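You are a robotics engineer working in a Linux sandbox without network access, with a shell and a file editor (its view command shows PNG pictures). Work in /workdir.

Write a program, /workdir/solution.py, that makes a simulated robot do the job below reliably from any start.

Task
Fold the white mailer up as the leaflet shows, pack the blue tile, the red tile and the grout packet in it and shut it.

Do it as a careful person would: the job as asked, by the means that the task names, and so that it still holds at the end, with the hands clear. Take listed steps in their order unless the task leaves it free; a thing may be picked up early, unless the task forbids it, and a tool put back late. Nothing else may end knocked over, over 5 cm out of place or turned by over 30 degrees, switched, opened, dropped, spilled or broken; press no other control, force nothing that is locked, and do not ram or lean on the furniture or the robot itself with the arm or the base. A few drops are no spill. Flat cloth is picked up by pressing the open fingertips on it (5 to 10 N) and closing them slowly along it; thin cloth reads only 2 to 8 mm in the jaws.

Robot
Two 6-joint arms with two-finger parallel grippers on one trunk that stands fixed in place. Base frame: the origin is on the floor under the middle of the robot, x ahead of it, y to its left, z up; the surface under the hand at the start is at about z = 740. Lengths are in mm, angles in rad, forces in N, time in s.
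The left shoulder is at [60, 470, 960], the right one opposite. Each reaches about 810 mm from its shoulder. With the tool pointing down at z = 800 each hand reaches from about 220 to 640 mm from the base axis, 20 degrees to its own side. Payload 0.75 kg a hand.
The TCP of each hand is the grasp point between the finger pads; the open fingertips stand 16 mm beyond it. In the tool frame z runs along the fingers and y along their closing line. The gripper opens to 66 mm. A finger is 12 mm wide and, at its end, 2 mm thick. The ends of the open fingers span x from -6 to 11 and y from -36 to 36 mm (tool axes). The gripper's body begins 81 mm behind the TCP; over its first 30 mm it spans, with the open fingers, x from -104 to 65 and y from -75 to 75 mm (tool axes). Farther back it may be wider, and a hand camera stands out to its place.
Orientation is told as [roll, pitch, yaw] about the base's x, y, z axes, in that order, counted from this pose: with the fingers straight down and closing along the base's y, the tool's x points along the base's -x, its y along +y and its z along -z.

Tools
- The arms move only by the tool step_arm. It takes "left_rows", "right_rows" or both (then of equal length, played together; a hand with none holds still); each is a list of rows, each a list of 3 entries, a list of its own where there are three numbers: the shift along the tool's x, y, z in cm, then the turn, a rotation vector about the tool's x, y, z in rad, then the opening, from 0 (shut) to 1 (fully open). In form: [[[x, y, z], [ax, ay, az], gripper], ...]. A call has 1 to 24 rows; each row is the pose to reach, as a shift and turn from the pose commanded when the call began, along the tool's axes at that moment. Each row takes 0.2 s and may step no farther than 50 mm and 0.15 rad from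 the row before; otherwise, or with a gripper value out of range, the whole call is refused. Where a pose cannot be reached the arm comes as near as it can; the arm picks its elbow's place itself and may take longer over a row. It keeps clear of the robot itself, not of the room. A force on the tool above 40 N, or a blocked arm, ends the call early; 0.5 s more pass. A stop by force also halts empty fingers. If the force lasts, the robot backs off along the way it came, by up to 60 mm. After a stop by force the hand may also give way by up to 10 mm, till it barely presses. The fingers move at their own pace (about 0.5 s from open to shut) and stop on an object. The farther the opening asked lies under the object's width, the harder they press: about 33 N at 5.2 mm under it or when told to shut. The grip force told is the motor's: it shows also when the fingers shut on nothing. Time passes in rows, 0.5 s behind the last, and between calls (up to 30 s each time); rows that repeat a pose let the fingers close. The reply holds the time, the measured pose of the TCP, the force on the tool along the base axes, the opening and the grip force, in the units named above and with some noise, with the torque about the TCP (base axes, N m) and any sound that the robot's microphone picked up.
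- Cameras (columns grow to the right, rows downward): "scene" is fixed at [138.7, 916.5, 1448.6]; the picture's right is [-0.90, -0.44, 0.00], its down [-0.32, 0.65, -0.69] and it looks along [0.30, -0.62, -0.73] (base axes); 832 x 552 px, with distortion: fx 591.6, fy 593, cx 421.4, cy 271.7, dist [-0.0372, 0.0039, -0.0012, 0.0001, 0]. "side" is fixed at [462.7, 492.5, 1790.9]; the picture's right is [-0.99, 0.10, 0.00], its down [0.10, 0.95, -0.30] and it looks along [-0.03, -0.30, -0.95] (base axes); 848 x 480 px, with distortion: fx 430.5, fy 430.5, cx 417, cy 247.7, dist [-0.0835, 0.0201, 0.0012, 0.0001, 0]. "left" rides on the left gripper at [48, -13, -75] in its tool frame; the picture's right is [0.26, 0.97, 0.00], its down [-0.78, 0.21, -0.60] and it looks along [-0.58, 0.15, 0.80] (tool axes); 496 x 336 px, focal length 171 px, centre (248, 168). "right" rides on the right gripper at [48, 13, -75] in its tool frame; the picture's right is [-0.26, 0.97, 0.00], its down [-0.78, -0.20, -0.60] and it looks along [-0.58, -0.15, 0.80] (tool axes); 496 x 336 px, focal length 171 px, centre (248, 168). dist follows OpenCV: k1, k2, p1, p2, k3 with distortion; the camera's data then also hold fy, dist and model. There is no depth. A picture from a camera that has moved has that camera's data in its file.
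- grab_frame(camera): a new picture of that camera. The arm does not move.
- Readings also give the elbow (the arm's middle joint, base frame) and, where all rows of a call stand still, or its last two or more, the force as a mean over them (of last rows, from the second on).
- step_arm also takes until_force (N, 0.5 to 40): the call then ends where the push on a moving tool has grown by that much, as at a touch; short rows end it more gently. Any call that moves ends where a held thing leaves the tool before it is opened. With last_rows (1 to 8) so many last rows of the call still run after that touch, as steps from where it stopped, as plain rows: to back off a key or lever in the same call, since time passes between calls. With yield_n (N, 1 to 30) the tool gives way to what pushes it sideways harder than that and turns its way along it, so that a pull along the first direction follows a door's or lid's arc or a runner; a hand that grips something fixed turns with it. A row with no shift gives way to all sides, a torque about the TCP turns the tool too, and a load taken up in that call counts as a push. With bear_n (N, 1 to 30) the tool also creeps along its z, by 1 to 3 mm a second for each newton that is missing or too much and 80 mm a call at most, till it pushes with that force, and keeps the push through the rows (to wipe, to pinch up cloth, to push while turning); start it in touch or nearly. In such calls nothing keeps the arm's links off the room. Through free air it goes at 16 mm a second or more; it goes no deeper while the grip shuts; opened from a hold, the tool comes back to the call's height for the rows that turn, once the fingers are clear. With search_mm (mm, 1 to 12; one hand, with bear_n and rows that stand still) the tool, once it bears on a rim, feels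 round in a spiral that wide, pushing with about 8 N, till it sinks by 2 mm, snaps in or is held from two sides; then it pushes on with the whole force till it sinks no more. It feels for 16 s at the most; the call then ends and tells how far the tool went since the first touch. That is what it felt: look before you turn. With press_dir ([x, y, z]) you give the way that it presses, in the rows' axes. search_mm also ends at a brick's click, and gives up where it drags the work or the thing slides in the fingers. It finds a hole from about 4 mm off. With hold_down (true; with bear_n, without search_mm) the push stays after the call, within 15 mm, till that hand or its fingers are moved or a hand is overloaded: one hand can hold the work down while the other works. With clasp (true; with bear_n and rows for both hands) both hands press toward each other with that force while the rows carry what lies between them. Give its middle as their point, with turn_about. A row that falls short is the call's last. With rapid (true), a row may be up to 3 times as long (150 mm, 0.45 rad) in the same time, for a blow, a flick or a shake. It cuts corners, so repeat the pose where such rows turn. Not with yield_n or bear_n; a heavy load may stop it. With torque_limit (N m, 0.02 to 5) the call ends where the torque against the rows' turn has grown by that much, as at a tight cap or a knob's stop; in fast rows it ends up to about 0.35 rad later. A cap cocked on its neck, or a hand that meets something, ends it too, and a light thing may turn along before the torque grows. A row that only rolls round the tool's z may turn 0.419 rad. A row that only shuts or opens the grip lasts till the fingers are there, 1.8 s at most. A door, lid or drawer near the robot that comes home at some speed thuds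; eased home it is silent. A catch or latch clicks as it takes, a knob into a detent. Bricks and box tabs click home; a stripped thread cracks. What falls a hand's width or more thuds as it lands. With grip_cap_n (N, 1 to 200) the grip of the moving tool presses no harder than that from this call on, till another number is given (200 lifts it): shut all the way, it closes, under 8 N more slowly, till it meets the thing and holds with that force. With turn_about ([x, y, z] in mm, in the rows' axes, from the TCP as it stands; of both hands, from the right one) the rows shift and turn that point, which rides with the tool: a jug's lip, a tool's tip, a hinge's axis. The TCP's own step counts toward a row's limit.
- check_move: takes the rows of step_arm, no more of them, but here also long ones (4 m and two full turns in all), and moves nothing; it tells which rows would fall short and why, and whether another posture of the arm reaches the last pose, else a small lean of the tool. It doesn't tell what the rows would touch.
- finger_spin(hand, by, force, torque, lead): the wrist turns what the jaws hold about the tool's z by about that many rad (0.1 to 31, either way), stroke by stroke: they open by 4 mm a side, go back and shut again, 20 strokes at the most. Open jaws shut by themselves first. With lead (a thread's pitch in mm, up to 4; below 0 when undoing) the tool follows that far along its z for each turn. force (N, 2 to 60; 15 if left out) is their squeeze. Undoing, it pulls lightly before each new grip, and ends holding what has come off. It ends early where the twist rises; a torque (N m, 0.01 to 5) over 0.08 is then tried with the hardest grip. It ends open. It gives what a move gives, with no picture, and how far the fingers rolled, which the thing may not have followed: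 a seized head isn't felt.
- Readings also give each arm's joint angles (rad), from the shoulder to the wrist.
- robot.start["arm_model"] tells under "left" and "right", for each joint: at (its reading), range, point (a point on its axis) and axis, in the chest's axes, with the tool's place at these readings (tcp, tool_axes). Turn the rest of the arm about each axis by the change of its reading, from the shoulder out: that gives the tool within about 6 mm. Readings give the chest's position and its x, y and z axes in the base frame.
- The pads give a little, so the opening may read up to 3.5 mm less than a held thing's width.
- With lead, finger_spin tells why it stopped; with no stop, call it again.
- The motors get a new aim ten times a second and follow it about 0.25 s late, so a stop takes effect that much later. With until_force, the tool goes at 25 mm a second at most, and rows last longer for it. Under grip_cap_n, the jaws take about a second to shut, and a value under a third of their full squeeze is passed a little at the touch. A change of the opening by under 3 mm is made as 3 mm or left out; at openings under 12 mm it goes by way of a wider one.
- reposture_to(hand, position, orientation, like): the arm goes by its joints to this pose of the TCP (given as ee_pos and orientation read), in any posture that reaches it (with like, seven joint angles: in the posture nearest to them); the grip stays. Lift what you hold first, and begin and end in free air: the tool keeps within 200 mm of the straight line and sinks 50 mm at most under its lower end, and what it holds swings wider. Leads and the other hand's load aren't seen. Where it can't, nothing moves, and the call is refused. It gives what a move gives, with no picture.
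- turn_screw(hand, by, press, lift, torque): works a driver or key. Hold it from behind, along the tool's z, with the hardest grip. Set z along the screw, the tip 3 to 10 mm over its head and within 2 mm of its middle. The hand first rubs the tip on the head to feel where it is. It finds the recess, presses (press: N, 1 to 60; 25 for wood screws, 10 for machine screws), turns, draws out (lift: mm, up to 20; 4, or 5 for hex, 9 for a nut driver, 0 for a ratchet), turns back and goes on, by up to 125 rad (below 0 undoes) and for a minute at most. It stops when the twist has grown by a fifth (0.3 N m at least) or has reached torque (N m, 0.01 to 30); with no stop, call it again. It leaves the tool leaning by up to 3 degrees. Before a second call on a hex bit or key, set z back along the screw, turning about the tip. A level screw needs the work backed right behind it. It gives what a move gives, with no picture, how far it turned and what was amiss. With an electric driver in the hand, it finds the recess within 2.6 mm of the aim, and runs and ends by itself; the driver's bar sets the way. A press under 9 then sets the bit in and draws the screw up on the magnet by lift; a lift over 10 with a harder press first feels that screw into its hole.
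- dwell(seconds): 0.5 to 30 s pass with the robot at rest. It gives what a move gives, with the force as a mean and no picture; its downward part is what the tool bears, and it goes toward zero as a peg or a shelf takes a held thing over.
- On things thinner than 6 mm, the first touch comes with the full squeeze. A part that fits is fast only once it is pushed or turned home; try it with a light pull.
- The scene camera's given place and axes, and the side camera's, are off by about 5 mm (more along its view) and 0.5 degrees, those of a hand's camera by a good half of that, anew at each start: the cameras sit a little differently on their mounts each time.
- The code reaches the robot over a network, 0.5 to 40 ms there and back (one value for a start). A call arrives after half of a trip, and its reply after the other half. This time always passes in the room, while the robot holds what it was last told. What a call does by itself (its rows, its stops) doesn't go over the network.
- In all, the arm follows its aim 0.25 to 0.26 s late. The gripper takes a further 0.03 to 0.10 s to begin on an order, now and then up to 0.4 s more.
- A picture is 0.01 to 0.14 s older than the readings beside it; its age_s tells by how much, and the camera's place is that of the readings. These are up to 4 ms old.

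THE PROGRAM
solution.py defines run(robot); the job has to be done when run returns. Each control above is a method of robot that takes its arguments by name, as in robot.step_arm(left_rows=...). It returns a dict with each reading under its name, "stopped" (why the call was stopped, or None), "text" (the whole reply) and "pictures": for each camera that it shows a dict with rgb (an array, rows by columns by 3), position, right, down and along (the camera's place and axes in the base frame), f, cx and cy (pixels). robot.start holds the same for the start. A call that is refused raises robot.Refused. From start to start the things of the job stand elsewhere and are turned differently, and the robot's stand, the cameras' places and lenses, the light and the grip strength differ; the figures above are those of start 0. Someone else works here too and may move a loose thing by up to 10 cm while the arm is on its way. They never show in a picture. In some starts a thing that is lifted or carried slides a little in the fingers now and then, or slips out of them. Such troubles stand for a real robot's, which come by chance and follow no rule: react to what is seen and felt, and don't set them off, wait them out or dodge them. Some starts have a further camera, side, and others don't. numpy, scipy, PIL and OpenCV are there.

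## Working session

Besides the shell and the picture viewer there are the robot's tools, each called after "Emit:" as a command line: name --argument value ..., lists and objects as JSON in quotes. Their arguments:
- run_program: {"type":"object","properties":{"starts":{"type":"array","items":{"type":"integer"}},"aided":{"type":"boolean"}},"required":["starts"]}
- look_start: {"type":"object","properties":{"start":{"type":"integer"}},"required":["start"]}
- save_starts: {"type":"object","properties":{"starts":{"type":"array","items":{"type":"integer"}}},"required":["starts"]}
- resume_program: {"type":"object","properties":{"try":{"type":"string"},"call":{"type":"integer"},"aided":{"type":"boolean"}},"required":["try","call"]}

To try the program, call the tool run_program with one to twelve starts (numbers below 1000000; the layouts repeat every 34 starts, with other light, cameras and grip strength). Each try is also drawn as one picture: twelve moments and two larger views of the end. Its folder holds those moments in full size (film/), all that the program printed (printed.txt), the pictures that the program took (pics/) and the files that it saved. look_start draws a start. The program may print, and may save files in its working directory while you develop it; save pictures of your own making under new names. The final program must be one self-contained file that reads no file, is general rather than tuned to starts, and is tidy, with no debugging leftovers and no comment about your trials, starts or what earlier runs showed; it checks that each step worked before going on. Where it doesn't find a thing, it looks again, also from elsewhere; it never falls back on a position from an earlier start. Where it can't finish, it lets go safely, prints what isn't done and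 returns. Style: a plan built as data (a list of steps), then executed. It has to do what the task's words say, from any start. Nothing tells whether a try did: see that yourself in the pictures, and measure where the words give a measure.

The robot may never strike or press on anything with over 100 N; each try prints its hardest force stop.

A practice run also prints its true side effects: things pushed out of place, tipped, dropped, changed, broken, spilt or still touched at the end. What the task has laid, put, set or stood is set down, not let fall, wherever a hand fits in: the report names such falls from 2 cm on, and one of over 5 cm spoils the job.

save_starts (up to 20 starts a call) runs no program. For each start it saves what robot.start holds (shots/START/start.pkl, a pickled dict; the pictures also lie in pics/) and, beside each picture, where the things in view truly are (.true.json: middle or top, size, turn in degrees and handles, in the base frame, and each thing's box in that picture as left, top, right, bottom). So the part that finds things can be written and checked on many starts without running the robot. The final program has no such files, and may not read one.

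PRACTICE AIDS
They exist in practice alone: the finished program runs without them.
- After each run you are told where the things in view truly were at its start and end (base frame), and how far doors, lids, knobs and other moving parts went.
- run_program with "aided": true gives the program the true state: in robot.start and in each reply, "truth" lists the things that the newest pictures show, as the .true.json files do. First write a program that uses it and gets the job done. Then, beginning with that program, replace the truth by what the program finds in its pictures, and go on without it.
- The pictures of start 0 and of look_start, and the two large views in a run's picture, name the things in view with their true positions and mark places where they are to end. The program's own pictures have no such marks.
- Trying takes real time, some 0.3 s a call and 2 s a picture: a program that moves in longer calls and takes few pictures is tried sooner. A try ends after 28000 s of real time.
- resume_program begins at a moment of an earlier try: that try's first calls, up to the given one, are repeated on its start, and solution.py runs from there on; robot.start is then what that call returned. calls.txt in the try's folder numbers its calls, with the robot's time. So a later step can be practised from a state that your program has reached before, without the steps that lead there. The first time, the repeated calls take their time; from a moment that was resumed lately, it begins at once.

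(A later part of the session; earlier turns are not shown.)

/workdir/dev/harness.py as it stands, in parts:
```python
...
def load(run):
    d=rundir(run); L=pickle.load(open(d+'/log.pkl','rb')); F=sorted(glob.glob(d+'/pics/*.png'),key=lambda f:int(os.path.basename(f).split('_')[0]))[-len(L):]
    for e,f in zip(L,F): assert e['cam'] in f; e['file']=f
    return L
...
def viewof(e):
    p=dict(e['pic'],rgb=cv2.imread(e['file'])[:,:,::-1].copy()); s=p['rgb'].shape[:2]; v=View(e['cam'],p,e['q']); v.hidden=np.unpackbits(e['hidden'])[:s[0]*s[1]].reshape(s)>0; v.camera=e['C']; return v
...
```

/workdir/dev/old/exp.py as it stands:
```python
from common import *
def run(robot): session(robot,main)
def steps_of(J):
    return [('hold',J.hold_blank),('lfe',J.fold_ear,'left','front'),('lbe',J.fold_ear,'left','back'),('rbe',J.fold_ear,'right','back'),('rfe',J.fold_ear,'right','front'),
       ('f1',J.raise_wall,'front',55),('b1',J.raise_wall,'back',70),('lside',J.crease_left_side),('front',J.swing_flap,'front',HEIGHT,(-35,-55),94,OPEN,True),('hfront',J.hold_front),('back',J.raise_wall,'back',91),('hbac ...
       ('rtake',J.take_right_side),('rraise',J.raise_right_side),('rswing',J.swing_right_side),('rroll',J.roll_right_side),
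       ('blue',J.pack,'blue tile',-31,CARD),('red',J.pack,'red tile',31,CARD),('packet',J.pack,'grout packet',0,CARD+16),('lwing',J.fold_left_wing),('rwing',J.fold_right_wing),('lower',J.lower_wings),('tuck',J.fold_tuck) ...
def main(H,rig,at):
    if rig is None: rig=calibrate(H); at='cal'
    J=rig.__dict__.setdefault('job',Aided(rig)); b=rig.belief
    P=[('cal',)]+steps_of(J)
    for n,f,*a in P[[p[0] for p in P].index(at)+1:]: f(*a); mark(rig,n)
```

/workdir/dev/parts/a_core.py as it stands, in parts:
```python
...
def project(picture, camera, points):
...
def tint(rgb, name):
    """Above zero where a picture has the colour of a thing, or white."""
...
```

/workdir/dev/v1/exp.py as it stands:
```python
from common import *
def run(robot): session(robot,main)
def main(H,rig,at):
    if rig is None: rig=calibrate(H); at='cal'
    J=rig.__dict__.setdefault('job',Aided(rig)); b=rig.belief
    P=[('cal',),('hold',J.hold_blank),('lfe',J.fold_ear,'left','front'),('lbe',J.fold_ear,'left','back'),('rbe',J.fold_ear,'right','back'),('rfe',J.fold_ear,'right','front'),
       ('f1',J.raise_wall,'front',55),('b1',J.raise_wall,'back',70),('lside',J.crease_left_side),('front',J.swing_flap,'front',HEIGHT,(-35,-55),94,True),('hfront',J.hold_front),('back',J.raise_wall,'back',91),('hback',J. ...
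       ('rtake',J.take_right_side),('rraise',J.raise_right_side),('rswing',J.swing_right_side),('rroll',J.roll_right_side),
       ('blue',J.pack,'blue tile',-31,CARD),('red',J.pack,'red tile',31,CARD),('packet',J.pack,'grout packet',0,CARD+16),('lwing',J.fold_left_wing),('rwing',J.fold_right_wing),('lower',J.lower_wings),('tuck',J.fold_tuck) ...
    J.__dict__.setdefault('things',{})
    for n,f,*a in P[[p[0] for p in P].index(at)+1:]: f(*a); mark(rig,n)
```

```bash
cd /workdir/dev; cat parts/c_start.py; ls ../runs/082_start5107 ../runs/082_start5107/pics | head -60
```

```text
# -------------------------------------------------------------- setting out

# Poses to look from: position over the table, lean, its bearing and spin.
OVERVIEWS = [((320, 300, 260), 15, 180, 0), ((330, 200, 240), 20, 180, -20), ((380, 420, 240), 10, 90, -80),
             ((280, 380, 220), 10, 180, 0)]
LOOKOUTS = [("left", hovering([390, 70, 220], spin=-70)), ("left", hovering([330, 300, 270])),
            ("left", hovering([320, 40, 170], spin=-40)), ("right", hovering([330, -220, 200], spin=40)),
            ("right", hovering([380, -130, 200], spin=-40)), ("left", hovering([420, 330, 250], spin=-100))]
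# Views that bring out an arm's errors, with their positions taken from the blank's middle.
SURVEY = {"left": [((0, 0, 150), 0, 0, 0), ((120, 0, 90), 20, 180, 80), ((0, -80, 70), 35, -90, -60),
                   ((30, 120, 60), 35, 90, 60), ((-20, 0, 60), 35, 180, -130), ((0, 150, 50), 45, -90, -90),
                   ((60, 0, 60), 10, 0, 20)],
          "right": [((0, -200, 150), 30, 60, 60), ((0, -170, 80), 45, 70, 120), ((0, -170, 80), 45, 40, 0),
                    ((0, -200, 55), 40, 90, 70), ((100, -130, 90), 50, 75, -60)]}
# Places of the mailer at which both arms reach all that they have to, the best first.
WORK_PLACES = sorted(((x, y, -94 * DEG) for x in range(335, 376, 5) for y in range(245, 286, 5) if y + 0.6 * x <= 492),
                     key=lambda where: np.hypot(2 * (where[0] - 362), where[1] - 262))
BOX_PLACE, SIDE_PLACE = (358, 264, -92 * DEG), (350, 370, -84 * DEG)


def find_blank(job):
    """Finds the flat blank in the left hand's view, by a hint from any camera."""
    rig, belief = job.rig, job.belief
    mean, cov = belief.mean.copy(), belief.cov.copy()
    for position, *attitude in OVERVIEWS:
        rig.travel("left", hovering(position, *attitude), rest=2)
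        views = [rig.view(name) for name in ("left", *rig.fixed)]
        maps = [paleness(view) for view in views]
        for pale in (np.clip(sum(maps), -1, 1), *maps):
            belief.expect_at(*match_blank(pale), 40)
            belief.relocate(views[:1], 60)
            share = belief.fit(views[:1], WIDE_REACHES, True)
            note(job, f"blank {belief.matched.sum()}/{belief.seen.sum()} {where_mailer(job) * [1, 1, 1 / DEG]}")
            if share > 0.8 and belief.matched.sum() > 80:
                return
            belief.mean, belief.cov = mean.copy(), cov.copy()
    raise Failure("the mailer is not to be seen")


def calibrate(job, hand):
    """Learns where a hand and the fixed cameras truly are, from views of the flat blank."""
    rig, belief, arm, views = job.rig, job.belief, job.rig.arms[hand], []
    job.park(OTHER[hand])
    for shift, *attitude in SURVEY[hand]:
        with suppress(Failure):
            job.go(hand, hovering(np.r_[belief.mean[:2], 0] + shift, *attitude), OPEN, 2)
            views.append(job.view(hand))
    if len(views) < 3:
        raise Failure(f"the {hand} hand does not get over the mailer")
    before, first = (belief.mean.copy(), belief.cov.copy(), arm.mount), belief.PARTS[hand].start
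    arm.mount = seat_camera(arm.mount, [view.picture for view in views], arm.width)
    guess = belief.search(views[:3], first + np.arange(9, 12), np.mgrid[-2:3, -2:3, -2:3].reshape(3, -1).T * 3 * DEG, 8)
    for index, spread in enumerate(ARM_SPREAD, first):
        belief.reset(index, 0, spread)
    if not job.calibrated:
        belief.expect_at(*where_mailer(job), 60)
    shares = [belief.fit([view], WIDE_REACHES, True, None if k else guess) for k, view in enumerate(views)]
    note(job, f"calibrated {[int(100 * s) for s in shares]} {arm.mount[:3, 3] - before[2][:3, 3]} {belief.errors(hand)[:3]} {belief.errors(hand)[6:12] / DEG}")
    if np.mean(shares) < 0.8:
        belief.mean, belief.cov, arm.mount = before
        raise Failure(f"the {hand} hand's views of the mailer do not agree")
    job.calibrated.add(hand)
    job.park(hand)
    for view in map(job.view, rig.fixed):
        mean, cov = belief.mean.copy(), belief.cov.copy()
        turns = np.mgrid[-3:4, -3:4].reshape(2, -1).T * 0.6 * DEG @ view.camera[:3, :2].T
        guess = belief.search([view], belief.PARTS[view.name].start + np.arange(3, 6), turns, 4)
        if belief.fit([view], learn=True, guess=guess) < 0.7:
            belief.mean, belief.cov = mean, cov
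        note(job, f"calibrated {view.name} {belief.matched.sum()}/{belief.seen.sum()}")


def covers(frame, size, spot):
    return (np.abs(place(inverse(frame), [*spot[:2], TABLE]))[:2] < np.divide(size[:2], 2)).all()


def in_mailer(job, spot):
    return covers(job.belief.base(), (2 * HALF_LENGTH, 2 * HALF_WIDTH), spot)


def sight(job, name, views):
    """Notes where some views show a thing, and tells whether they do."""
    spot = spot_thing(name, views, job.last_seen[name])
    if spot is None:
        return False
    height = SIZES["board"][2] * ("board" not in job.things or covers(job.things["board"], SIZES["board"], spot))
    frame, shown = fit_thing(name, views, lying_at(*spot, 0, BERTHS[name][2] if in_mailer(job, spot) else height))
    note(job, f"sight {shown:.2f}", thing=(name, frame))
    if shown > 0.6:
        job.last_seen[name] = spot
        job.things[name] = min((frame, frame @ pose(about_z(np.pi))),
                               key=lambda turned: angle_between(turned, job.things.get(name, frame)))
    return shown > 0.6


def find_things(job, *names):
    """Looks from one place after another until some things have all been seen."""
    for hand, lookout in LOOKOUTS:
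        if hand in job.calibrated:
            job.park(OTHER[hand])
            job.go(hand, lookout, OPEN, 2)
            views = [job.rig.view(name) for name in (hand, *job.rig.fixed)]
            names = [name for name in names if not sight(job, name, views)]
            if not names:
                return
    raise Failure(f"the {names[0]} is not to be seen")


def survey(job):
    """Finds the blank, the goods, the board that they lie on and the leaflet's foot."""
    job.park("right")
    if "left" not in job.calibrated:
        find_blank(job)
        calibrate(job, "left")
    white = 0
    for position, *attitude in ((380, 430, 230), 0, 0, 10), ((400, 220, 230), 0, 0, -15):
        job.go("left", hovering(position, *attitude), rest=2)
        white = white + paleness(job.rig.view("left"))
    cells = GRID[(cv2.morphologyEx(white, cv2.MORPH_OPEN, np.ones((4, 4))) > 0.3) & (GRID[..., 0] > 560)]
    find_things(job, *GOODS)
    goods = np.array([job.things[name][:2, 3] for name in GOODS])
    row = np.linalg.svd(goods - goods.mean(0))[2][0]
    job.things["board"] = job.board_home = lying_at(*goods.mean(0), np.arctan2(-row[0], row[1]))
    job.leaflet = cells[cKDTree(job.obstacles()[:, :2]).query(cells)[0] > 25]
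    lay_out(job)


def clearance(job, places, board=None):
    """How near the mailer comes to the board and to the leaflet in some places."""
    board = job.things["board"] if board is None else board
    card = card_cloud(unfold(np.eye(4), job.belief.angles())) * [1, 1, 0]
    card = np.concatenate([place(lying_at(*where), card) for where in places])
    return (box_distance(place(inverse(board), card), np.zeros(3), np.multiply(SIZES["board"], [0.5, 0.5, 50])),
            cKDTree(job.leaflet).query(card[card[:, 0] > 500, :2], distance_upper_bound=60)[0].min(initial=60))


def lay_out(job):
    """Picks the place to work at, and the least shift of the board that leaves room there."""
    rooms = np.array([min(clearance(job, [where])[1], 9) for where in WORK_PLACES])
    places = [where for where, room in zip(WORK_PLACES, rooms) if room >= rooms.max() - 2]
    headings = [heading for heading in (U, -U, V, -V) if job.board_home[1, :3] @ heading < -0.4]
    for distance, heading, job.work_place in product((0, 20, 30, *range(50, 160, 15)), headings, places):
        job.board_aside = job.board_home @ pose(None, distance * heading)
        if clearance(job, [job.work_place], job.board_aside)[0] > (18 if distance else 10):
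            return


def where_mailer(job):
    return job.belief.mean[[0, 1, 5]]


def in_place(job, slack=1.0):
    return (np.abs(where_mailer(job) - job.work_place) < slack * np.array([4, 4, 1.2 * DEG])).all()


../runs/082_start5107:
calls.txt
film
film.png
log.pkl
log.txt
marks2.pkl
pics
printed.txt
solution.py

../runs/082_start5107/pics:
000_left.json
000_left.png
000_right.json
000_right.png
000_scene.json
000_scene.png
000_side.json
000_side.png
006_left.json
006_left.png
007_scene.json
007_scene.png
008_side.json
008_side.png
010_left.json
010_left.png
013_left.json
013_left.png
017_left.json
017_left.png
020_left.json
020_left.png
024_left.json
024_left.png
028_left.json
028_left.png
031_left.json
031_left.png
033_scene.json
033_scene.png
034_side.json
034_side.png
036_left.json
036_left.png
039_left.json
039_left.png
041_left.json
041_left.png
042_scene.json
042_scene.png
043_side.json
043_side.png
045_left.json
045_left.png
046_scene.json
046_scene.png
047_side.json
047_side.png
```

```bash
cd /workdir/dev; cat harness.py; cat exp.py; cat stub.py
```

```text
"""practice wrapper: logging, marks for resuming; the program itself (full.py) never sees the truth"""
import os; os.environ.setdefault('OMP_NUM_THREADS','1')
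import pickle,glob,copy,traceback,time,sys,json
import full
from full import *
np.set_printoptions(precision=1,suppress=True,linewidth=200,legacy='1.25')
LONG={'front wall':'front','back wall':'back','lid':'lid','tuck flap':'tuck'}
for s in SIDES: LONG.update({f'{s} outer wall':f'{s} outer',f'{s} wall top':f'{s} rim',f'{s} inner wall':f'{s} inner',f'{s} lid wing':f'{s} wing',f'{s} front ear':f'{s} front ear',f'{s} back ear':f'{s} back ear'})
def short(n): return ''.join(w[0] for w in n.split()) if ' ' in n else n[:1].upper()
def fmt(a,lo=1.5): return ' '.join(f'{short(k)}={a[k]:.0f}' for k in CREASES if k in a and abs(a[k])>lo)
class Proxy:
    def __init__(s,robot):
        s.rb=robot; s.start=robot.start; s.Refused=robot.Refused; s.n=0; s.th={}; s.when={}; s.told={}; s.f=open('log.txt','w'); s.log=[]; s.marks={}; s.r=robot.start; s.moved=0; s.take(s.r); s.t0=time.time()
    def take(s,r):
        for t in r.get('truth') or []: s.th[t['name']]=t; s.when[t['name']]=s.n
    def p(s,*a): print(*a,file=s.f,flush=True)
    def __getattr__(s,name):
        if name.startswith('_'): raise AttributeError(name)
        def call(**k):
            drop=name=='step_arm' and s.dropping(k)
            r=getattr(s.rb,name)(**k); s.n+=1; s.take(r)
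            if drop:
                h=drop; z=[0,0,0]; g=min((r[h+'_gripper_width']+9)/66,1); r=dict(s.rb.step_arm(**{h+'_rows':[[z,z,g]]*3+[[z,z,0]]})); s.n+=1; s.take(r)
                r['stopped']=f'stopped in row {len(k[h+"_rows"])} ({h} hand): the held thing left the tool (injected)'; s.p(s.n,'!dropped at',np.round(r[h+'_ee_pos']))
            if name!='grab_frame': s.r=r; s.moved=s.n
            for l in r['text'].split('\n'):
                if l and not l.startswith(('left_','right_','chest','time_s','taken','left joints','right joints','stops so')): s.p('  >',s.n,l[:150])
            return r
        return call
    def dropping(s,k):
        """CFG['drops']: after so many rows with a load, one after another, the load is let fall"""
        D=CFG.get('drops'); job=s.__dict__.get('job')
        for h in SIDES if D and job else ():
            if h+'_rows' in k and job.rig.arms[h].load is not None and 'until_force' not in k:
                if D[0]<=len(k[h+'_rows']): k[h+'_rows']=k[h+'_rows'][:D.pop(0)]; return h
                D[0]-=len(k[h+'_rows'])
    def angles(s): return {LONG[n[13:]]:t['now'] for n,t in s.th.items() if n[13:] in LONG and s.when.get(n,-1)>=s.moved}
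H=None
def say(*a): H.p(H.n,*a)
def truth():
    """what has truly changed since it was last told"""
    m=H.th.get('white mailer')
    if m is None: return ''
    now={**{short(k):v for k,v in H.angles().items()},'x':m['centre'][0],'y':m['centre'][1],'yaw':m['yaw'],'tilt':m['tilt']}
    new={k:v for k,v in now.items() if abs(v-H.told.get(k,0))>1.6}; H.told.update(new)
    return '| '+' '.join(f'{k}={v:.0f}' for k,v in new.items())
def wrong(job):
    A=H.angles(); a=job.belief.angles(); m=H.th.get('white mailer'); out=[]
    for k,v in A.items():
        if 'rim' in k: continue
        e=a[k]
        if 'inner' in k: r=k.replace('inner','rim'); e+=a[r]; v+=A.get(r,v)
        if abs(e-v)>4: out.append(f'{short(k)}~{e:.0f}/{v:.0f}')
    if m and np.linalg.norm(d:=job.belief.mean[:2]-m['centre'][:2]-H.__dict__.get('off',0))>4: out.append('d~%.0f,%.0f'%tuple(d)); H.off=H.__dict__.get('off',0)+d
    return ' '.join(out)
def note(job,tag,hand='left',cam=None,point=TIP,thing=None):
    rig=job.rig
    if tag in CFG.get('faults',[]) and CFG['faults'][0]==tag: CFG['faults'].pop(0); raise Failure('injected at '+tag)
    if thing:
        name,f=thing; t=H.th.get(name); yaw=np.arctan2(f[1,0],f[0,0])/DEG
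        return say(tag,name[:4],'%.0f %.0f %.0f %.0f'%(*f[:3,3],yaw),'| err %.0f %.0f %.0f yaw %.0f tilt %.0f'%(*(f[:3,3]-[*t['centre'][:2],t['foot_top_z'][0]]),(yaw-t['yaw']+90)%180-90,t['tilt']) if t else '')
    if tag.startswith(('blank','calib','route','!')): return say(tag,truth())
    if cam and CFG.get('pics',1): rig.view(cam); H.log[-1]['tag']=tag[:12]
    B=rig.belief.base()
    say(tag,hand[0].upper(),place(inverse(B),place(rig.tool(hand),point)).round().astype(int),'miss',rig.miss(hand,point)@B[:3,:3],'g',rig.arms[hand].width,'F',(np.array(H.r[hand+'_wrist_force'])@B[:3,:3]).round().astype(int),truth())
def chosen(best):
    if best[0]<3 or CFG.get('choices'): say('chose %.0f'%best[0],best[1])
def weighed(job,hand,option,ease,rows,opening,poses,clouds):
    rig=job.rig
    if not os.environ.get('W'): return
    if rows is None:
        q=np.array([0,0,1.5,0,1.5,0]); Q=np.array([q:=rig.arms[hand].joints_for(t,job.belief.errors(hand),q) for t in poses]); return print(option,'no posture',Q[:,2].min().round(2),Q[:,3],Q[:,4],Q[:,5])
    g=np.array([rig.gap(hand,q,opening,c) for q,c in zip(rows,clouds)]); k=g.argmin(); P=clouds[k]
    if g.min()>float(os.environ['W']):
        p=P[np.argmin([rig.gap(hand,rows[k],opening,p[None]) for p in P])]; T=rig.arms[hand].true_pose(rows[k],job.belief.errors(hand))
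        print(option,round(ease),g.round().astype(int),'free' if rig.gap(hand,rows[k],opening,P[:0])<=g.min() else (*place(inverse(job.belief.base()),p).astype(int).tolist(),place(inverse(T),p).astype(int).tolist()),'q5',rows[:,4])
full.note,full.chosen,full.weighed=note,chosen,weighed
CFG={}
_view,_observe,_call=Rig.view,Belief.observe,full.call
def view(rig,name,**k):
    v=_view(rig,name,**k)
    H.log.append(dict(n=H.n,tag=sys._getframe(1+(sys._getframe(1).f_code.co_name=='view')).f_code.co_name,cam=name,pic={a:b for a,b in v.picture.items() if a!='rgb'},q=v.q,hidden=np.packbits(v.hidden),C=v.camera,mean=rig.belief.mean.copy(),cov=np.diag(rig.belief.cov).copy(),angles=H.angles(),th={k:t for k,t in H.th.items() if k[13:] not in LONG})); return v
def observe(b,views,creases):
    ok=_observe(b,views,creases); a=b.angles()
    for e in H.log[-len(views):]: e['after']=b.mean.copy()
    say('look' if ok else 'LOST',''.join(v.name[:1+(v.name=='side')][-1] for v in views),'%d/%d'%(b.matched.sum(),b.seen.sum()),' '.join(f'{short(k)}:{a[k]:.0f}' for k in dict.fromkeys(creases)),wrong(H.job),truth()); return ok
class Stop(Exception): pass
def call(job,f,*a):
    r=_call(job,f,*a); fr=sys._getframe(1).f_locals
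    if 'step' in fr and f is not fr['step'].test[0]:
        i=[s.purpose for s in FULL_PLAN].index(fr['step'].purpose); j=FULL_PLAN[i].moves.index((f,*a)); name=' '.join([f.__name__,*map(str,a)])
        rb=job.rig.robot; job.rig.robot=None; H.marks[H.n]=(name,(i,j),H.r['time_s'],pickle.dumps(job),dict(H.th)); job.rig.robot=rb
        say('MARK',name,'t=%.0f real %.0f'%(H.r['time_s'],time.time()-H.t0))
        if name.startswith(CFG.get('stop','?')): raise Stop()
        if CFG.get('faults') and CFG['faults'][0].lstrip('+')==name and not CFG['faults'].pop(0).startswith('+'): raise Failure('injected after '+name)
    return r
def printed(*a):
    print(*a); e=sys.exc_info()[1]
    say('PRINT',*a,'@'+' < '.join(f'{f.name}:{f.lineno}' for f in traceback.extract_tb(e.__traceback__)[:2:-1]) if e else '',truth())
    H.fails=H.__dict__.get('fails',0)+1
    if H.fails>CFG.get('fails',99): raise Stop()
Rig.view,Belief.observe,full.call,full.print=view,observe,call,printed
FULL_PLAN=list(PLAN)
def resumed(robot):
    best=None
    for f in sorted(glob.glob('/workdir/runs/*_'+os.getcwd().rsplit('_',1)[1]+'/marks2.pkl')):
        for n,(name,ij,t,blob,th) in pickle.load(open(f,'rb')).items():
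            if abs(t-robot.start['time_s'])<12:
                job=pickle.loads(blob)
                d=sum(np.linalg.norm(a.forward(a.q)[:3,3]-robot.start[h+'_ee_pos']) for h,a in job.rig.arms.items())+abs(t-robot.start['time_s'])*.3
                if best is None or d<=best[0]: best=(d,name,ij,n,job,th,f)
    d,name,ij,H.n,job,th,f=best; H.th={**th,**H.th}; job.rig.robot=H; say('resumed',f[14:-11],name,round(d,1))
    for a in job.rig.arms.values(): a.read(robot.start); a.__dict__.setdefault('pressing',a.name in job.ways)
    job.__dict__.setdefault("last_seen",dict.fromkeys(GOODS,np.array([450,0])))
    for k in('tippy','cramped'): job.__dict__.setdefault(k,False)
    return job,ij
def session(robot,main=None,**cfg):
    global H
    H=Proxy(robot); CFG.update(cfg)
    try:
        if robot.start['time_s']>.5:
            job,(i,j)=resumed(robot); rest=FULL_PLAN[i].moves[j+1:]; asked=[]
            def test(job): asked.append(1); return len(asked)>1 and _call(job,*FULL_PLAN[i].test)
            first=[Step(FULL_PLAN[i].purpose,(test,),rest)]+FULL_PLAN[i+1:]; through=full.work_through
            def once(job):
                full.PLAN=first; full.work_through=through
                try: s=through(job); return FULL_PLAN[i] if s is first[0] else s
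                finally: full.PLAN=FULL_PLAN
            full.work_through=once
        else: job=Job(H)
        H.job=job
        if main: main(job)
        else:
            def made(robot): full.Job=Job; return job
            full.Job=made; full.run(H)
        say('END',fmt(job.belief.angles()),truth())
    except Stop: say('STOP')
    except Exception as e: H.p('  File "',' < '.join(f'{f.name}:{f.lineno}' for f in traceback.extract_tb(e.__traceback__)[:0:-1]),repr(e))
    finally: pickle.dump(H.log,open('log.pkl','wb')); pickle.dump(H.marks,open('marks2.pkl','wb'))
# ---- offline helpers
def rundir(run):
    r,_,s=str(run).partition(':'); return sorted(glob.glob(f'/workdir/runs/{"*" if r in "-" else "%03d"%int(r)}_start{s or "*"}'))[-1]
def load(run):
    d=rundir(run); L=pickle.load(open(d+'/log.pkl','rb')); F=sorted(glob.glob(d+'/pics/*.png'),key=lambda f:int(os.path.basename(f).split('_')[0]))[-len(L):]
    for e,f in zip(L,F): assert e['cam'] in f; e['file']=f
    return L
def marks(run): return pickle.load(open(rundir(run)+'/marks2.pkl','rb'))
def job_at(run,n): M=marks(run); return pickle.loads(M[max([k for k in M if k<=n] or [min(M)])][3])
def viewof(e):
    p=dict(e['pic'],rgb=cv2.imread(e['file'])[:,:,::-1].copy()); s=p['rgb'].shape[:2]; v=View(e['cam'],p,e['q']); v.hidden=np.unpackbits(e['hidden'])[:s[0]*s[1]].reshape(s)>0; v.camera=e['C']; return v
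def overlay(e,mean=None,sc=1.):
    v=viewof(e); im=cv2.resize(v.picture['rgb'][:,:,::-1],None,fx=sc,fy=sc,interpolation=cv2.INTER_CUBIC)
    i,X,px,n,kind,w=visible_marks(v,e['C'],Belief(None).panels(e.get('after',e['mean']) if mean is None else mean))
    for q,k in zip(px,kind): cv2.circle(im,tuple(int(a) for a in ((q+.5)*sc-.5)*16),16,[(0,0,255),(0,200,0),(0,255,255)][k],-1,cv2.LINE_AA,4)
    return im
def tile(ims,cols,name='sheet'):
    ims=ims+[ims[0]*0]*(-len(ims)%cols); cv2.imwrite(f'/workdir/view/{name}.png',np.vstack([np.hstack(ims[i:i+cols]) for i in range(0,len(ims),cols)]))
def start(n):
    s=pickle.load(open(f'/workdir/shots/{n}/start.pkl','rb')); th={}
    for f in glob.glob(f'/workdir/shots/{n}/pics/*.true.json'):
        for t in json.load(open(f))['things']: th[t['name']]=t
    return s,th
from harness import *
# faults: note tags or move names, in order; '+name' only waits for that move. drops: rows with a load before it is let fall
F={3061:['rolled','+roll_right_side','lower_wings'],
   3062:['take_right_side','+roll_right_side','fold_tuck']}
def run(robot):
    n=int(os.getcwd().rsplit('start')[-1]); r=np.random.default_rng(n)
    session(robot,fails=7,faults=F.get(n,[]),drops=[] if n in F else [int(r.integers(4,130)),int(r.integers(60,160))])
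import sys, traceback
sys.path.insert(0, '/workdir/dev')
def run(robot):
    import exp
    exp.run(robot)
```

```bash
cd /workdir/dev; python3 - <<'E'
import cv2,numpy as np
d='/workdir/runs/082_start5107/pics/'
a=[cv2.imread(d+f) for f in('041_left.png','045_left.png')]
import glob
fs=sorted(glob.glob(d+'*left.png'))
print([f[-12:] for f in fs][:16])
a.append(cv2.imread(d+'049_left.png'))
s=cv2.imread(d+'042_scene.png'); t=cv2.imread(d+'043_side.png')
top=np.hstack(a); bot=np.hstack([cv2.resize(s,(744,494)),cv2.resize(t,(744,494))])
cv2.imwrite('/workdir/view/sheet.png',np.vstack([top,bot]))
E
```

```text
['000_left.png', '006_left.png', '010_left.png', '013_left.png', '017_left.png', '020_left.png', '024_left.png', '028_left.png', '031_left.png', '036_left.png', '039_left.png', '041_left.png', '045_left.png', '049_left.png', '053_left.png', '064_left.png']
```

View /workdir/view/sheet.png

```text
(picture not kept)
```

```bash
cd /workdir/dev; cat > t1.py <<'E'
from harness import *
L=load('82:5107')
es=[e for e in L if 33<=e['n']<=35]
ims=[]
for e in es[:2]:
    v=viewof(e); rgb=v.picture['rgb']
    t=e['th']['red tile']; px=project(v.picture,v.camera,np.array([t['centre']],float))[0].astype(int)
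    sl=np.s_[max(px[1]-60,0):px[1]+60,px[0]-80:px[0]+80]
    row=[rgb[sl][:,:,::-1]]
    m=np.zeros_like(rgb)
    for n,c in (('white',(255,255,255)),('blue tile',(255,0,0)),('red tile',(0,0,255)),('grout packet',(255,0,255))): m[tint(rgb,n)>0]=c
    m[v.hidden]//=2; m[v.hidden]+=np.uint8([0,100,0])
    row.append(m[sl]); ims.append(cv2.resize(np.hstack(row),None,fx=4,fy=4,interpolation=cv2.INTER_NEAREST))
cv2.imwrite('/workdir/view/sheet.png',np.vstack(ims))
E
python3 t1.py
```

```text
(no output)
```

View /workdir/view/sheet.png

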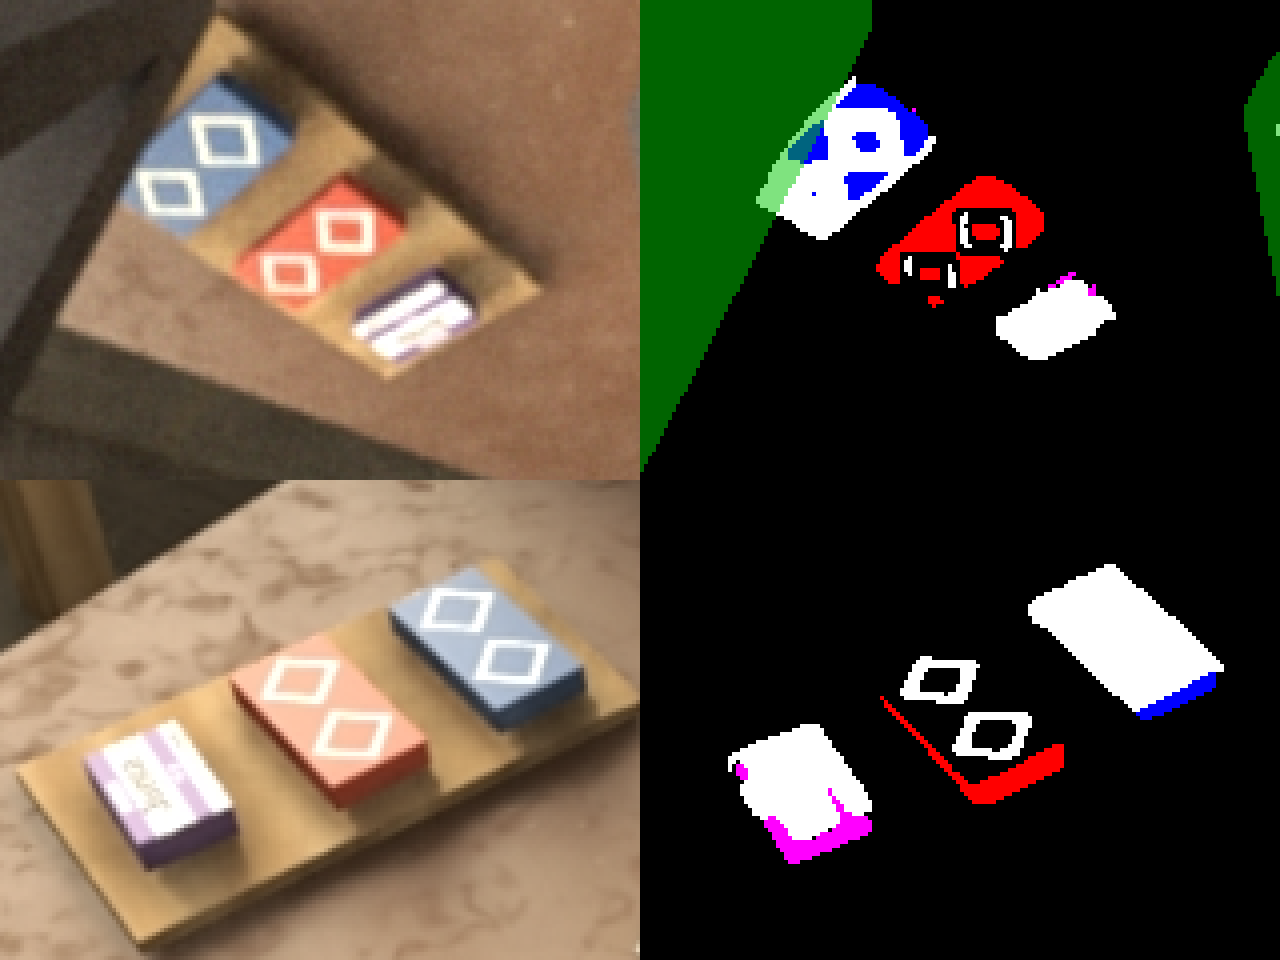

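```bash
cd /workdir/dev; cat parts/f_pack.py; ls ../shots | wc -l; ls ../shots | tr '\n' ' '; df -h /workdir | tail -1
```

```text
# ----------------------------------------------------------------- packing

GRIP_FORCE = {"blue tile": 28, "red tile": 28, "grout packet": 12}
GRASPS = [(spin, lean, roll) for roll in both_ways(0, 8, 11) for lean in both_ways(0, 12, 24, 30, 36, 42, 48, 56)
          for spin in (1, -1)]


def grasp(spin, lean, roll):
    """The tool's pose in a thing's frame, when it holds the thing across its width."""
    cant = turn(roll * DEG * U)
    height = 4 + 5 * abs(np.sin(lean * DEG)) + 25 * abs(np.sin(roll * DEG))
    return hand_pose(np.eye(4), height * W, cant @ slant(lean, U), cant @ (spin * V))


def berth(job, name):
    return job.belief.base() @ pose(about_z(90 * DEG), BERTHS[name])


def packed(job, name):
    """Whether a thing lies in the box, clear of where the wings and the tuck come down."""
    return name in job.things and all(covers(job.belief.base() @ pose(None, 5 * V), (168, 122), corner)
                                      for corner in place(job.things[name], block(name)))


def reaches(job, hand, tool, opening, points):
    rows = job.rig.posture(hand, [raised(tool, 45), tool])[0]
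    return rows is not None and all(job.rig.gap(hand, q, opening, points) > 2 for q in rows)


def grips(job, hand, name, frame, ways):
    """Those of some ways of gripping a thing for which a hand has room at a place."""
    points = job.obstacles(without=[name, "board", "floor"])
    return [way for way in ways if reaches(job, hand, frame @ grasp(*way), SIZES[name][1], points)]


def check_grip(job, hand, name):
    if abs(job.rig.arms[hand].width - SIZES[name][1] + 1) > 6:
        raise Slip(f"the {name} is not in the {hand} hand")


def pick_up(job, hand, name, way):
    """Lifts a thing, and tells whether it was still where it had been seen."""
    rig, first = job.rig, job.things[name]
    job.go(hand, raised(first, 45) @ grasp(*way), OPEN, 2, [first @ grasp(*way)])
    if not sight(job, name, [rig.view(hand)]):
        return find_things(job, name)
    if np.abs(place(first, block(name)) - place(job.things[name], block(name))).max() > 15:
        return False
    tool = job.things[name] @ grasp(*way)
    rig.move(hand, [raised(tool, 25), tool], speed=10, rest=1)
    rig.grip(hand, 0, grip_cap_n=GRIP_FORCE[name])
    note(job, "gripped", hand)
    del job.things[name]
    check_grip(job, hand, name)
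    rig.arms[hand].load = inverse(grasp(*way)), SIZES[name]
    rig.move(hand, raised(tool, 45), speed=12)
    return True


def slid_by(job, hand, name):
    """How far a thing has slid along its length in the fingers."""
    held = job.rig.tool(hand) @ job.rig.arms[hand].load[0]
    frame, shown = fit_thing(name, [job.rig.view(hand, load=False)], held)
    note(job, f"held {shown:.2f} {(inverse(held) @ frame)[:2, 3]}", hand, thing=(name, frame))
    along, across = (inverse(held) @ frame)[:2, 3]
    return along if shown > 0.3 and abs(across) < 5 and abs(along) > 3 else 0.0


def set_down(job, hand, name, way, goal, drop):
    """Takes a held thing over the place that a function gives, and lowers it by so much until it stands."""
    rig = job.rig
    for _ in range(4):
        job.go(hand, raised(goal(), drop) @ grasp(*way), 0, 2, [goal() @ grasp(*way)])
        rig.settle(hand)
        check_grip(job, hand, name)
        if in_mailer(job, goal()[:2, 3]) and job.look(hand, *rig.fixed) > 15:
            continue
        tool = goal() @ pose(None, -slid_by(job, hand, name) * U) @ grasp(*way)
        rig.move(hand, [raised(tool, drop), raised(tool, 6)], speed=14)
        rig.move(hand, raised(tool, -1.5), speed=4, rest=1)
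        note(job, "down", hand)
        if rig.miss(hand)[2] > -9:
            rig.arms[hand].load, job.last_seen[name] = None, tool[:2, 3]
            rig.grip(hand, SIZES[name][1] + 6)
            rig.move(hand, raised(tool, drop), speed=20, rest=1, grip_cap_n=200)
            return sight(job, name, [rig.view(hand)])
        rig.move(hand, raised(tool, drop), speed=14)
    raise Failure(f"the {name} does not go down")


def carry(job, hand, name, ways, goal, drop):
    job.park(OTHER[hand])
    way = job.roomiest(hand, ways, lambda way: [(raised(goal(), h) @ grasp(*way), {}) for h in (drop, 0)],
                       SIZES[name][1] + 4, ["floor", *SIZES], enough=5)
    if pick_up(job, hand, name, way):
        set_down(job, hand, name, way, goal, drop)


def draw_nearer(job, name):
    """Hooks the shut fingers over the far edge of a thing and draws it nearer, or else takes the box out of the way."""
    rig, frame, points = job.rig, job.things[name], job.obstacles(without=[name, "board"])
    away = unit(np.r_[frame[:2, 3] - [330, 0], 0])
    for veer, tilt, hand, spin in product(both_ways(0, 35), (0, 20, 30, 40, 50, 60, 68), SIDES, (1, -1)):
        radial = unit(np.r_[frame[:2, 3] - rig.arms[hand].shoulder[:2], 0])
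        outward = about_z(veer * DEG) @ unit(away + radial)
        reach = np.min(np.divide(SIZES[name], 2) / np.maximum(np.abs(outward @ frame[:3, :3]), 1e-6))
        tool = hand_pose(np.eye(4), place(frame, SIZES[name][2] * W) + reach * outward, slant(tilt, radial),
                         spin * np.cross(W, radial), TIP + [7 * spin, 0, -11])
        shift = pose(None, -45 * outward)
        if reaches(job, hand, tool, 0, points) and reaches(job, hand, shift @ tool, 0, points):
            job.park(OTHER[hand])
            job.go(hand, raised(tool, 45), 0, 0, [tool])
            rig.move(hand, pose(None, 5 * outward) @ tool, speed=10)
            rig.move(hand, [shift @ tool, raised(shift @ tool, 45)], speed=6)
            note(job, "drawn", hand, hand)
            return find_things(job, name)
    if job.work_place == SIDE_PLACE:
        raise Failure(f"the {name} is out of reach")
    job.work_place = SIDE_PLACE
    return slide_mailer(job)


def relay(job, name, onward):
    """Brings a thing to a free place from which the left hand can take it in one of some ways."""
    points = job.obstacles(without=[name])
    spots = [lying_at(x, y, yaw * DEG) for y in (*both_ways(0, 30, 60, 80, 100), 115, -130, -160)
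             for x in (350, 380, 320, 410, 295, 440) for yaw in both_ways(90, 120, 60, 150)]
    spots = [spot for spot in spots
             if box_distance(place(inverse(spot), points), np.zeros(3), np.array([SIZES[name][0] / 2, 36, 300])) > 12]
    for hand in SIDES:
        picks = grips(job, hand, name, job.things[name], GRASPS)[:4]
        for spot in spots:
            if (puts := grips(job, hand, name, spot, picks)) and grips(job, "left", name, spot, onward):
                return carry(job, hand, name, puts, spot.copy, 45)
    draw_nearer(job, name)


def pack(job, name):
    """Brings a thing into the box with the left hand, by way of the right one if it lies too far off."""
    find_things(job, *(other for other in GOODS if not packed(job, other)))
    for _ in range(8):
        if name not in job.things:
            find_things(job, name)
        if packed(job, name):
            job.work_place = BOX_PLACE
            return
        walls = job.obstacles(without=["floor", *SIZES])
        onward = [way for way in product((1, -1), both_ways(0, 10, 20), (0,))
                  if reaches(job, "left", berth(job, name) @ grasp(*way), 54, walls)]
        for _ in range(2):
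            job.things[name] = job.things[name] @ pose(about_z(np.pi))
            if ways := grips(job, "left", name, job.things[name], onward):
                carry(job, "left", name, ways, partial(berth, job, name), 90 - BERTHS[name][2])
                break
        else:
            relay(job, name, onward)
34
0 1 10 11 12 13 14 15 16 17 18 19 2 20 21 22 23 24 25 26 27 28 29 3 30 31 32 33 4 5 6 7 8 9 /dev/vda        252G  8.8G   73G  11% /
```

```bash
cd /workdir/dev; cat parts/b_job.py; cat parts/h_plan.py
```

```text
# --------------------------------------------------------------------- job

U, V, W = np.eye(3)


def compass(bearing):
    return np.array([np.cos(bearing * DEG), np.sin(bearing * DEG), 0])


def slant(angle, towards):
    """The direction that leans from straight down towards another by so many degrees."""
    return np.sin(angle * DEG) * np.asarray(towards) - np.cos(angle * DEG) * W


def steps(first, last, size):
    return np.linspace(first, last, int(np.ceil(abs(last - first) / size)) + 1)


def between(keys, size):
    """Key rows of numbers with further rows between them, no number changing by more than size."""
    keys = np.array(keys, float)
    return np.concatenate([keys[:1]] + [np.linspace(a, b, int(np.abs((b - a) / size).max()) + 2)[1:]
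                                        for a, b in zip(keys, keys[1:])])


def both_ways(*angles):
    return [s * angle for angle in angles for s in (1, -1) if angle or s > 0]


def raised(frame, height):
    return pose(None, height * W) @ frame


def lying_at(x, y, yaw, height=0.0):
    return pose(about_z(yaw), [x, y, TABLE + height])


def pad(opening, side=1):
    """The inner edge of one fingertip."""
    return TIP + [0, side * opening / 2, 0]


def hovering(position, tilt=0, bearing=0, spin=0):
    """The pose of a hand that is spun about the vertical and then leans towards a bearing."""
    rotation = turn(tilt * DEG * compass(bearing - 90)) @ about_z(spin * DEG) @ DOWN
    return pose(rotation, np.add(position, TABLE * W) - rotation @ TIP)


PARKED = {"left": hovering([330, 520, 170]), "right": hovering([310, -290, 190])}


class Job:
    """What is known of the work, and the means of looking at it and getting at it."""

    def __init__(self, robot):
        self.rig = Rig(robot)
        self.belief = self.rig.belief
        self.cameras = (*self.rig.arms, *self.rig.fixed)
        self.things, self.ways, self.tries = {}, {}, Counter()
        self.last_seen = dict.fromkeys(GOODS, np.array([450, 0]))
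        self.leaflet = np.zeros((0, 3))
        self.calibrated, self.locked = set(), set()
        self.work_place = self.board_home = self.board_aside = None
        self.lid_home = self.tippy = self.cramped = False

    def angle(self, crease):
        return self.belief.angles()[crease]

    def expect(self, angles, spread=5.0):
        for crease, angle in angles.items():
            self.belief.expect(crease, angle, spread)

    def under_board(self):
        """Points of the blank on which the board lies."""
        card, board = card_cloud(self.belief.panels()), self.things.get("board", pose())
        return card[(np.abs(place(inverse(board), card)) < np.multiply(SIZES["board"], [0.5, 0.5, 1]) - 5).all(1), :2]

    def view(self, name):
        """A new view of the mailer, in which the board counts as hiding what it lies on."""
        view = self.rig.view(name)
        view.hidden |= hull_mask(view.picture, view.camera,
                                 [CUBE * 12 + [x, y, TABLE + 10] for x, y in self.under_board()], 3)
        return view

    def look(self, *cameras, measure=()):
        """Looks at the mailer (with all cameras if none is named), and tells how far it is from where it was."""
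        belief, cameras = self.belief, cameras or self.cameras
        views, mean, cov = [self.view(name) for name in cameras], belief.mean.copy(), belief.cov.copy()
        for radius in (0, 40, 120):
            if radius:
                views += [self.view(name) for name in self.cameras if all(view.name != name for view in views)]
                belief.relocate([view for view in views if view.camera[2, 3] > TABLE + 220], radius)
            if belief.observe(views, measure):
                return np.abs(place(belief.base(mean), 100 * CUBE) - place(belief.base(), 100 * CUBE)).max()
            belief.mean, belief.cov = mean.copy(), cov.copy()
        raise Failure("the mailer does not look as it should")

    def at(self, position, pointing, closing, point=TIP):
        return hand_pose(self.belief.base(), position, pointing, np.asarray(closing, float), point)

    def local(self, name, angles=()):
        """A panel's frame in the mailer's, with some creases at other angles."""
        return unfold(np.eye(4), self.belief.angles() | dict(angles))[name]

    def lying(self, *more):
        return [name for name, frame in self.belief.panels().items() if frame[2, 2] > 0.9] + list(more)

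    def obstacles(self, angles=(), without=()):
        card = card_cloud(unfold(self.belief.base(), self.belief.angles() | dict(angles)), without)
        return np.concatenate([card] + [place(frame, block(name, max(SIZES[name]) // 25 + 2))
                                        for name, frame in self.things.items() if name not in without])

    def in_turn(self, task, options):
        """Some options, starting one further on each time that a task is tried."""
        options = list(options)
        first = self.tries[task] % len(options)
        self.tries[task] += 1
        return options[first:] + options[:first]

    def roomiest(self, hand, options, path, opening, without=(), shared=None, enough=20.0):
        """The option whose path (poses, each with the creases' angles then) keeps farthest from all else.

        The other arm counts only for the first few poses, if their number is given as shared."""
        other, clouds, best = self.rig.cloud(OTHER[hand]), None, (0.0, None)
        for option in options:
            poses, angles = zip(*path(option))
            clouds = clouds or [np.r_[self.obstacles(a, without), other[:0 if shared and k >= shared else None]]
                                for k, a in enumerate(angles)]
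            rows, room = self.rig.posture(hand, poses)
            weighed(self, hand, option, room, rows, opening, poses, clouds)
            if room > best[0]:
                room = min(room, *(self.rig.gap(hand, q, opening, cloud) for q, cloud in zip(rows, clouds)))
                best = max(best, (room, option), key=lambda pair: pair[0])
            if best[0] >= enough:
                break
        chosen(best)
        if best[1] is None:
            raise NoRoom(f"the {hand} hand has no room to work")
        return best[1]

    def approach(self, hand, options, path, opening, without=(), shared=None, enough=20.0):
        """Picks the roomiest option and takes the hand to the start of its path, again if the mailer has moved."""
        options = list(options)
        for _ in range(3):
            option = self.roomiest(hand, options, path, opening, without, shared, enough)
            poses = [tool for tool, _ in path(option)]
            self.go(hand, poses[0], opening, 2, poses[1:])
            if self.look(hand) < 15:
                return option
        raise Failure("the mailer does not stay in its place")

    def go(self, hand, target, opening=None, rest=0, then=()):
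        self.ways.pop(hand, None)
        travel = partial(self.rig.travel, hand, target, opening, self.obstacles(), rest, then)
        try:
            travel()
        except FellShort:
            travel()

    def back_off(self, hand, distance, lift=0, opening=None):
        self.ways.pop(hand, None)
        self.rig.move(hand, raised(self.rig.aimed(hand), lift) @ pose(None, -distance * W), opening, 15)

    def park(self, hand):
        if np.abs(self.rig.aimed(hand) - PARKED[hand]).max() > 20:
            self.go(hand, PARKED[hand], OPEN)
# -------------------------------------------------------------------- plan


def let_go(job, hand):
    """Sets down what a hand carries, opens it (mainly by its upper finger) and draws it back."""
    rig, arm = job.rig, job.rig.arms[hand]
    if arm.load is not None and arm.width > 10:
        with suppress(Failure):
            rig.move(hand, raised(rig.tool(hand), TABLE - place(rig.tool(hand), TIP)[2]), speed=5, until_force=15)
    arm.load, tool = None, rig.aimed(hand)
    with suppress(Failure):
        rig.move(hand, [(tool @ pose(None, np.sign(tool[2, 1]) * more / 2 * V), min(arm.width + 14 + more, OPEN))
                        for more in steps(0, min(60 * abs(tool[2, 1]), OPEN - arm.width), 10)], rest=2, grip_cap_n=200)
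    for distance, lift in ((80, 12), (40, 30), (0, 60)):
        with suppress(Failure):
            return job.back_off(hand, distance, lift)


def hold_floor(job):
    """Keeps the half folded mailer from tipping up or sliding, with a left finger on its floor."""
    def tool(way, w):
        u, v, spin = way
        return job.at([u, v, w], -W, spin * V)

    if not job.locked:
        job.belief.expect_at(*job.work_place, 10)
    way = job.roomiest("left", product((-20, -35, 0), (5, -15), (-1, 1)), lambda way: [
        (tool(way, 150), {}), (tool(way, 2), {})], 0, ["floor", "left inner"], enough=10)
    job.go("left", tool(way, 150), 0, 0, [tool(way, 2)])
    job.rig.move("left", tool(way, 2), speed=12)
    job.rig.move("left", tool(way, 2), push=-7 * W)
    note(job, "floor")


def free_right_hand(job):
    """The right hand lets go of the half folded mailer while the left one holds it, and pins it if no side is in."""
    with suppress(Failure):
        hold_floor(job)
    let_go(job, "right")
    if not job.locked:
        job.expect(dict.fromkeys(ENDS, 42) | {"%s %s ear" % where: 74 for where in EARS}, 10)
        with suppress(Failure):
            job.look(measure=2 * loose_creases(job))
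            pin_blank(job)
    let_go(job, "left")


def loose_creases(job):
    return [name for name in CREASES if not any(name in side_panels(side) for side in job.locked)
            and "rim" not in name and not (job.locked and name in ENDS)]


def clear_hands(job):
    for hand in ("right", "left", "right"):
        with suppress(Failure):
            job.park(hand)


def take_stock(job):
    """Looks anew at every crease that is not locked, from one place after another if need be."""
    for shift, *attitude in job.in_turn("stock", [((-70, 60, 260), 0, 0, -30), ((-40, 150, 240), 10, -90, -70)]):
        with suppress(Failure):
            job.go("left", hovering(np.r_[job.belief.mean[:2], 0] + shift, *attitude), OPEN, 2)
        with suppress(Failure):
            return job.look(measure=2 * loose_creases(job))


def recover(job, afresh):
    """Frees the hands, unless the right one holds the blank down and may go on doing so, and sees how things stand."""
    let_go(job, "left")
    if not afresh and (pinned(job) or walls_held(job)):
        take_stock(job)
        if pinned(job) or walls_held(job):
            return
    if job.tippy:
        free_right_hand(job)
    else:
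        let_go(job, "right")
    if surveyed(job):
        take_stock(job)


def surveyed(job):
    return "board" in job.things


def calibrated(job, hand):
    return hand in job.calibrated


def within_reach(job):
    """Whether the mailer lies near enough to its place; half folded, it is moved only if a hand has lacked room."""
    slack = 3.5 if locked(job, "right") else 8 if job.tippy and not (job.locked or job.cramped) else 2
    return in_place(job, slack) or walls_held(job) or wings_inside(job)


def locked(job, side):
    return side in job.locked


# What a step is for, the test that tells that it is done, and its moves: each a function with its arguments.
Step = namedtuple("Step", "purpose test moves")

PLAN = [
    Step("find the mailer and the goods", (surveyed,), [(survey,)]),
    Step("push the board aside", (board_aside,), [(push_board_aside,)]),
    Step("slide the mailer between the hands", (within_reach,), [(slide_mailer,)]),
    Step("sight the mailer with the right hand", (calibrated, "right"), [(calibrate, "right")]),
    *(Step(f"crease the {side} {end} ear", (bent, f"{side} {end} ear", 62), [(pin_blank,), (fold_ear, side, end)])
      for side, end in EARS),
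    Step("crease the front wall", (bent, "front", 12), [(pin_blank,), (crease_wall, "front", 55)]),
    Step("crease the back wall", (bent, "back", 12), [(pin_blank,), (crease_wall, "back", 70)]),
    Step("crease the left side", (left_side_creased,), [(pin_blank,), (crease_left_side,)]),
    Step("stand the walls up", (walls_up,), [(pin_blank,), (stand_front_wall,), (stand_back_wall,)]),
    Step("lay the lid back", (lid_back,), [(lay_lid_back,)]),
    Step("roll in the left side", (locked, "left"), [(roll_left_side,), (leave_ears,)]),
    Step("raise the right side", (bent, "right outer", 30), [(take_right_side,), (raise_right_side,)]),
    Step("roll in the right side", (locked, "right"), [(swing_right_side,), (roll_right_side,)]),
    Step("set the box straight", (within_reach,), [(slide_mailer,)]),
    *(Step(f"pack the {name}", (packed, name), [(pack, name)]) for name in GOODS),
    Step("set the packed box straight", (within_reach,), [(slide_mailer,)]),
    Step("fold the wings in", (wings_inside,), [(fold_left_wing,), (fold_right_wing,), (lower_wings,)]),
    Step("tuck the flap in", (tuck_inside,), [(fold_tuck,), (tuck_in,)]),
    Step("press the lid shut", (shut,), [(press_lid,)]),
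    Step("push the board back", (board_back,), [(push_board_back,)]),
]
TRIES_PER_STEP = 5


def call(job, function, *arguments):
    return function(job, *arguments)


def work_through(job):
    """Does those steps of the plan that are not done yet; gives the step that fails, if one does."""
    for step in PLAN:
        try:
            if not call(job, *step.test):
                for move in step.moves:
                    call(job, *move)
                if not call(job, *step.test):
                    raise Failure("it did not come out as it should")
        except Failure as trouble:
            print(f"Could not {step.purpose}: {trouble}")
            job.cramped = isinstance(trouble, NoRoom)
            return step
    return None


def give_up(job, step):
    for hand in ("left", "right"):
        let_go(job, hand)
    with suppress(Failure):
        if surveyed(job) and not board_back(job):
            push_board_back(job)
    print("Not done:", "; ".join(later.purpose for later in PLAN[PLAN.index(step):-1] or [step]))


def run(robot):
    job, failures = Job(robot), Counter()
    while step := work_through(job):
        failures[step.purpose] += 1
        if failures[step.purpose] == TRIES_PER_STEP:
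            give_up(job, step)
            break
        recover(job, afresh=failures[step.purpose] % 2 == 0)
    clear_hands(job)
```

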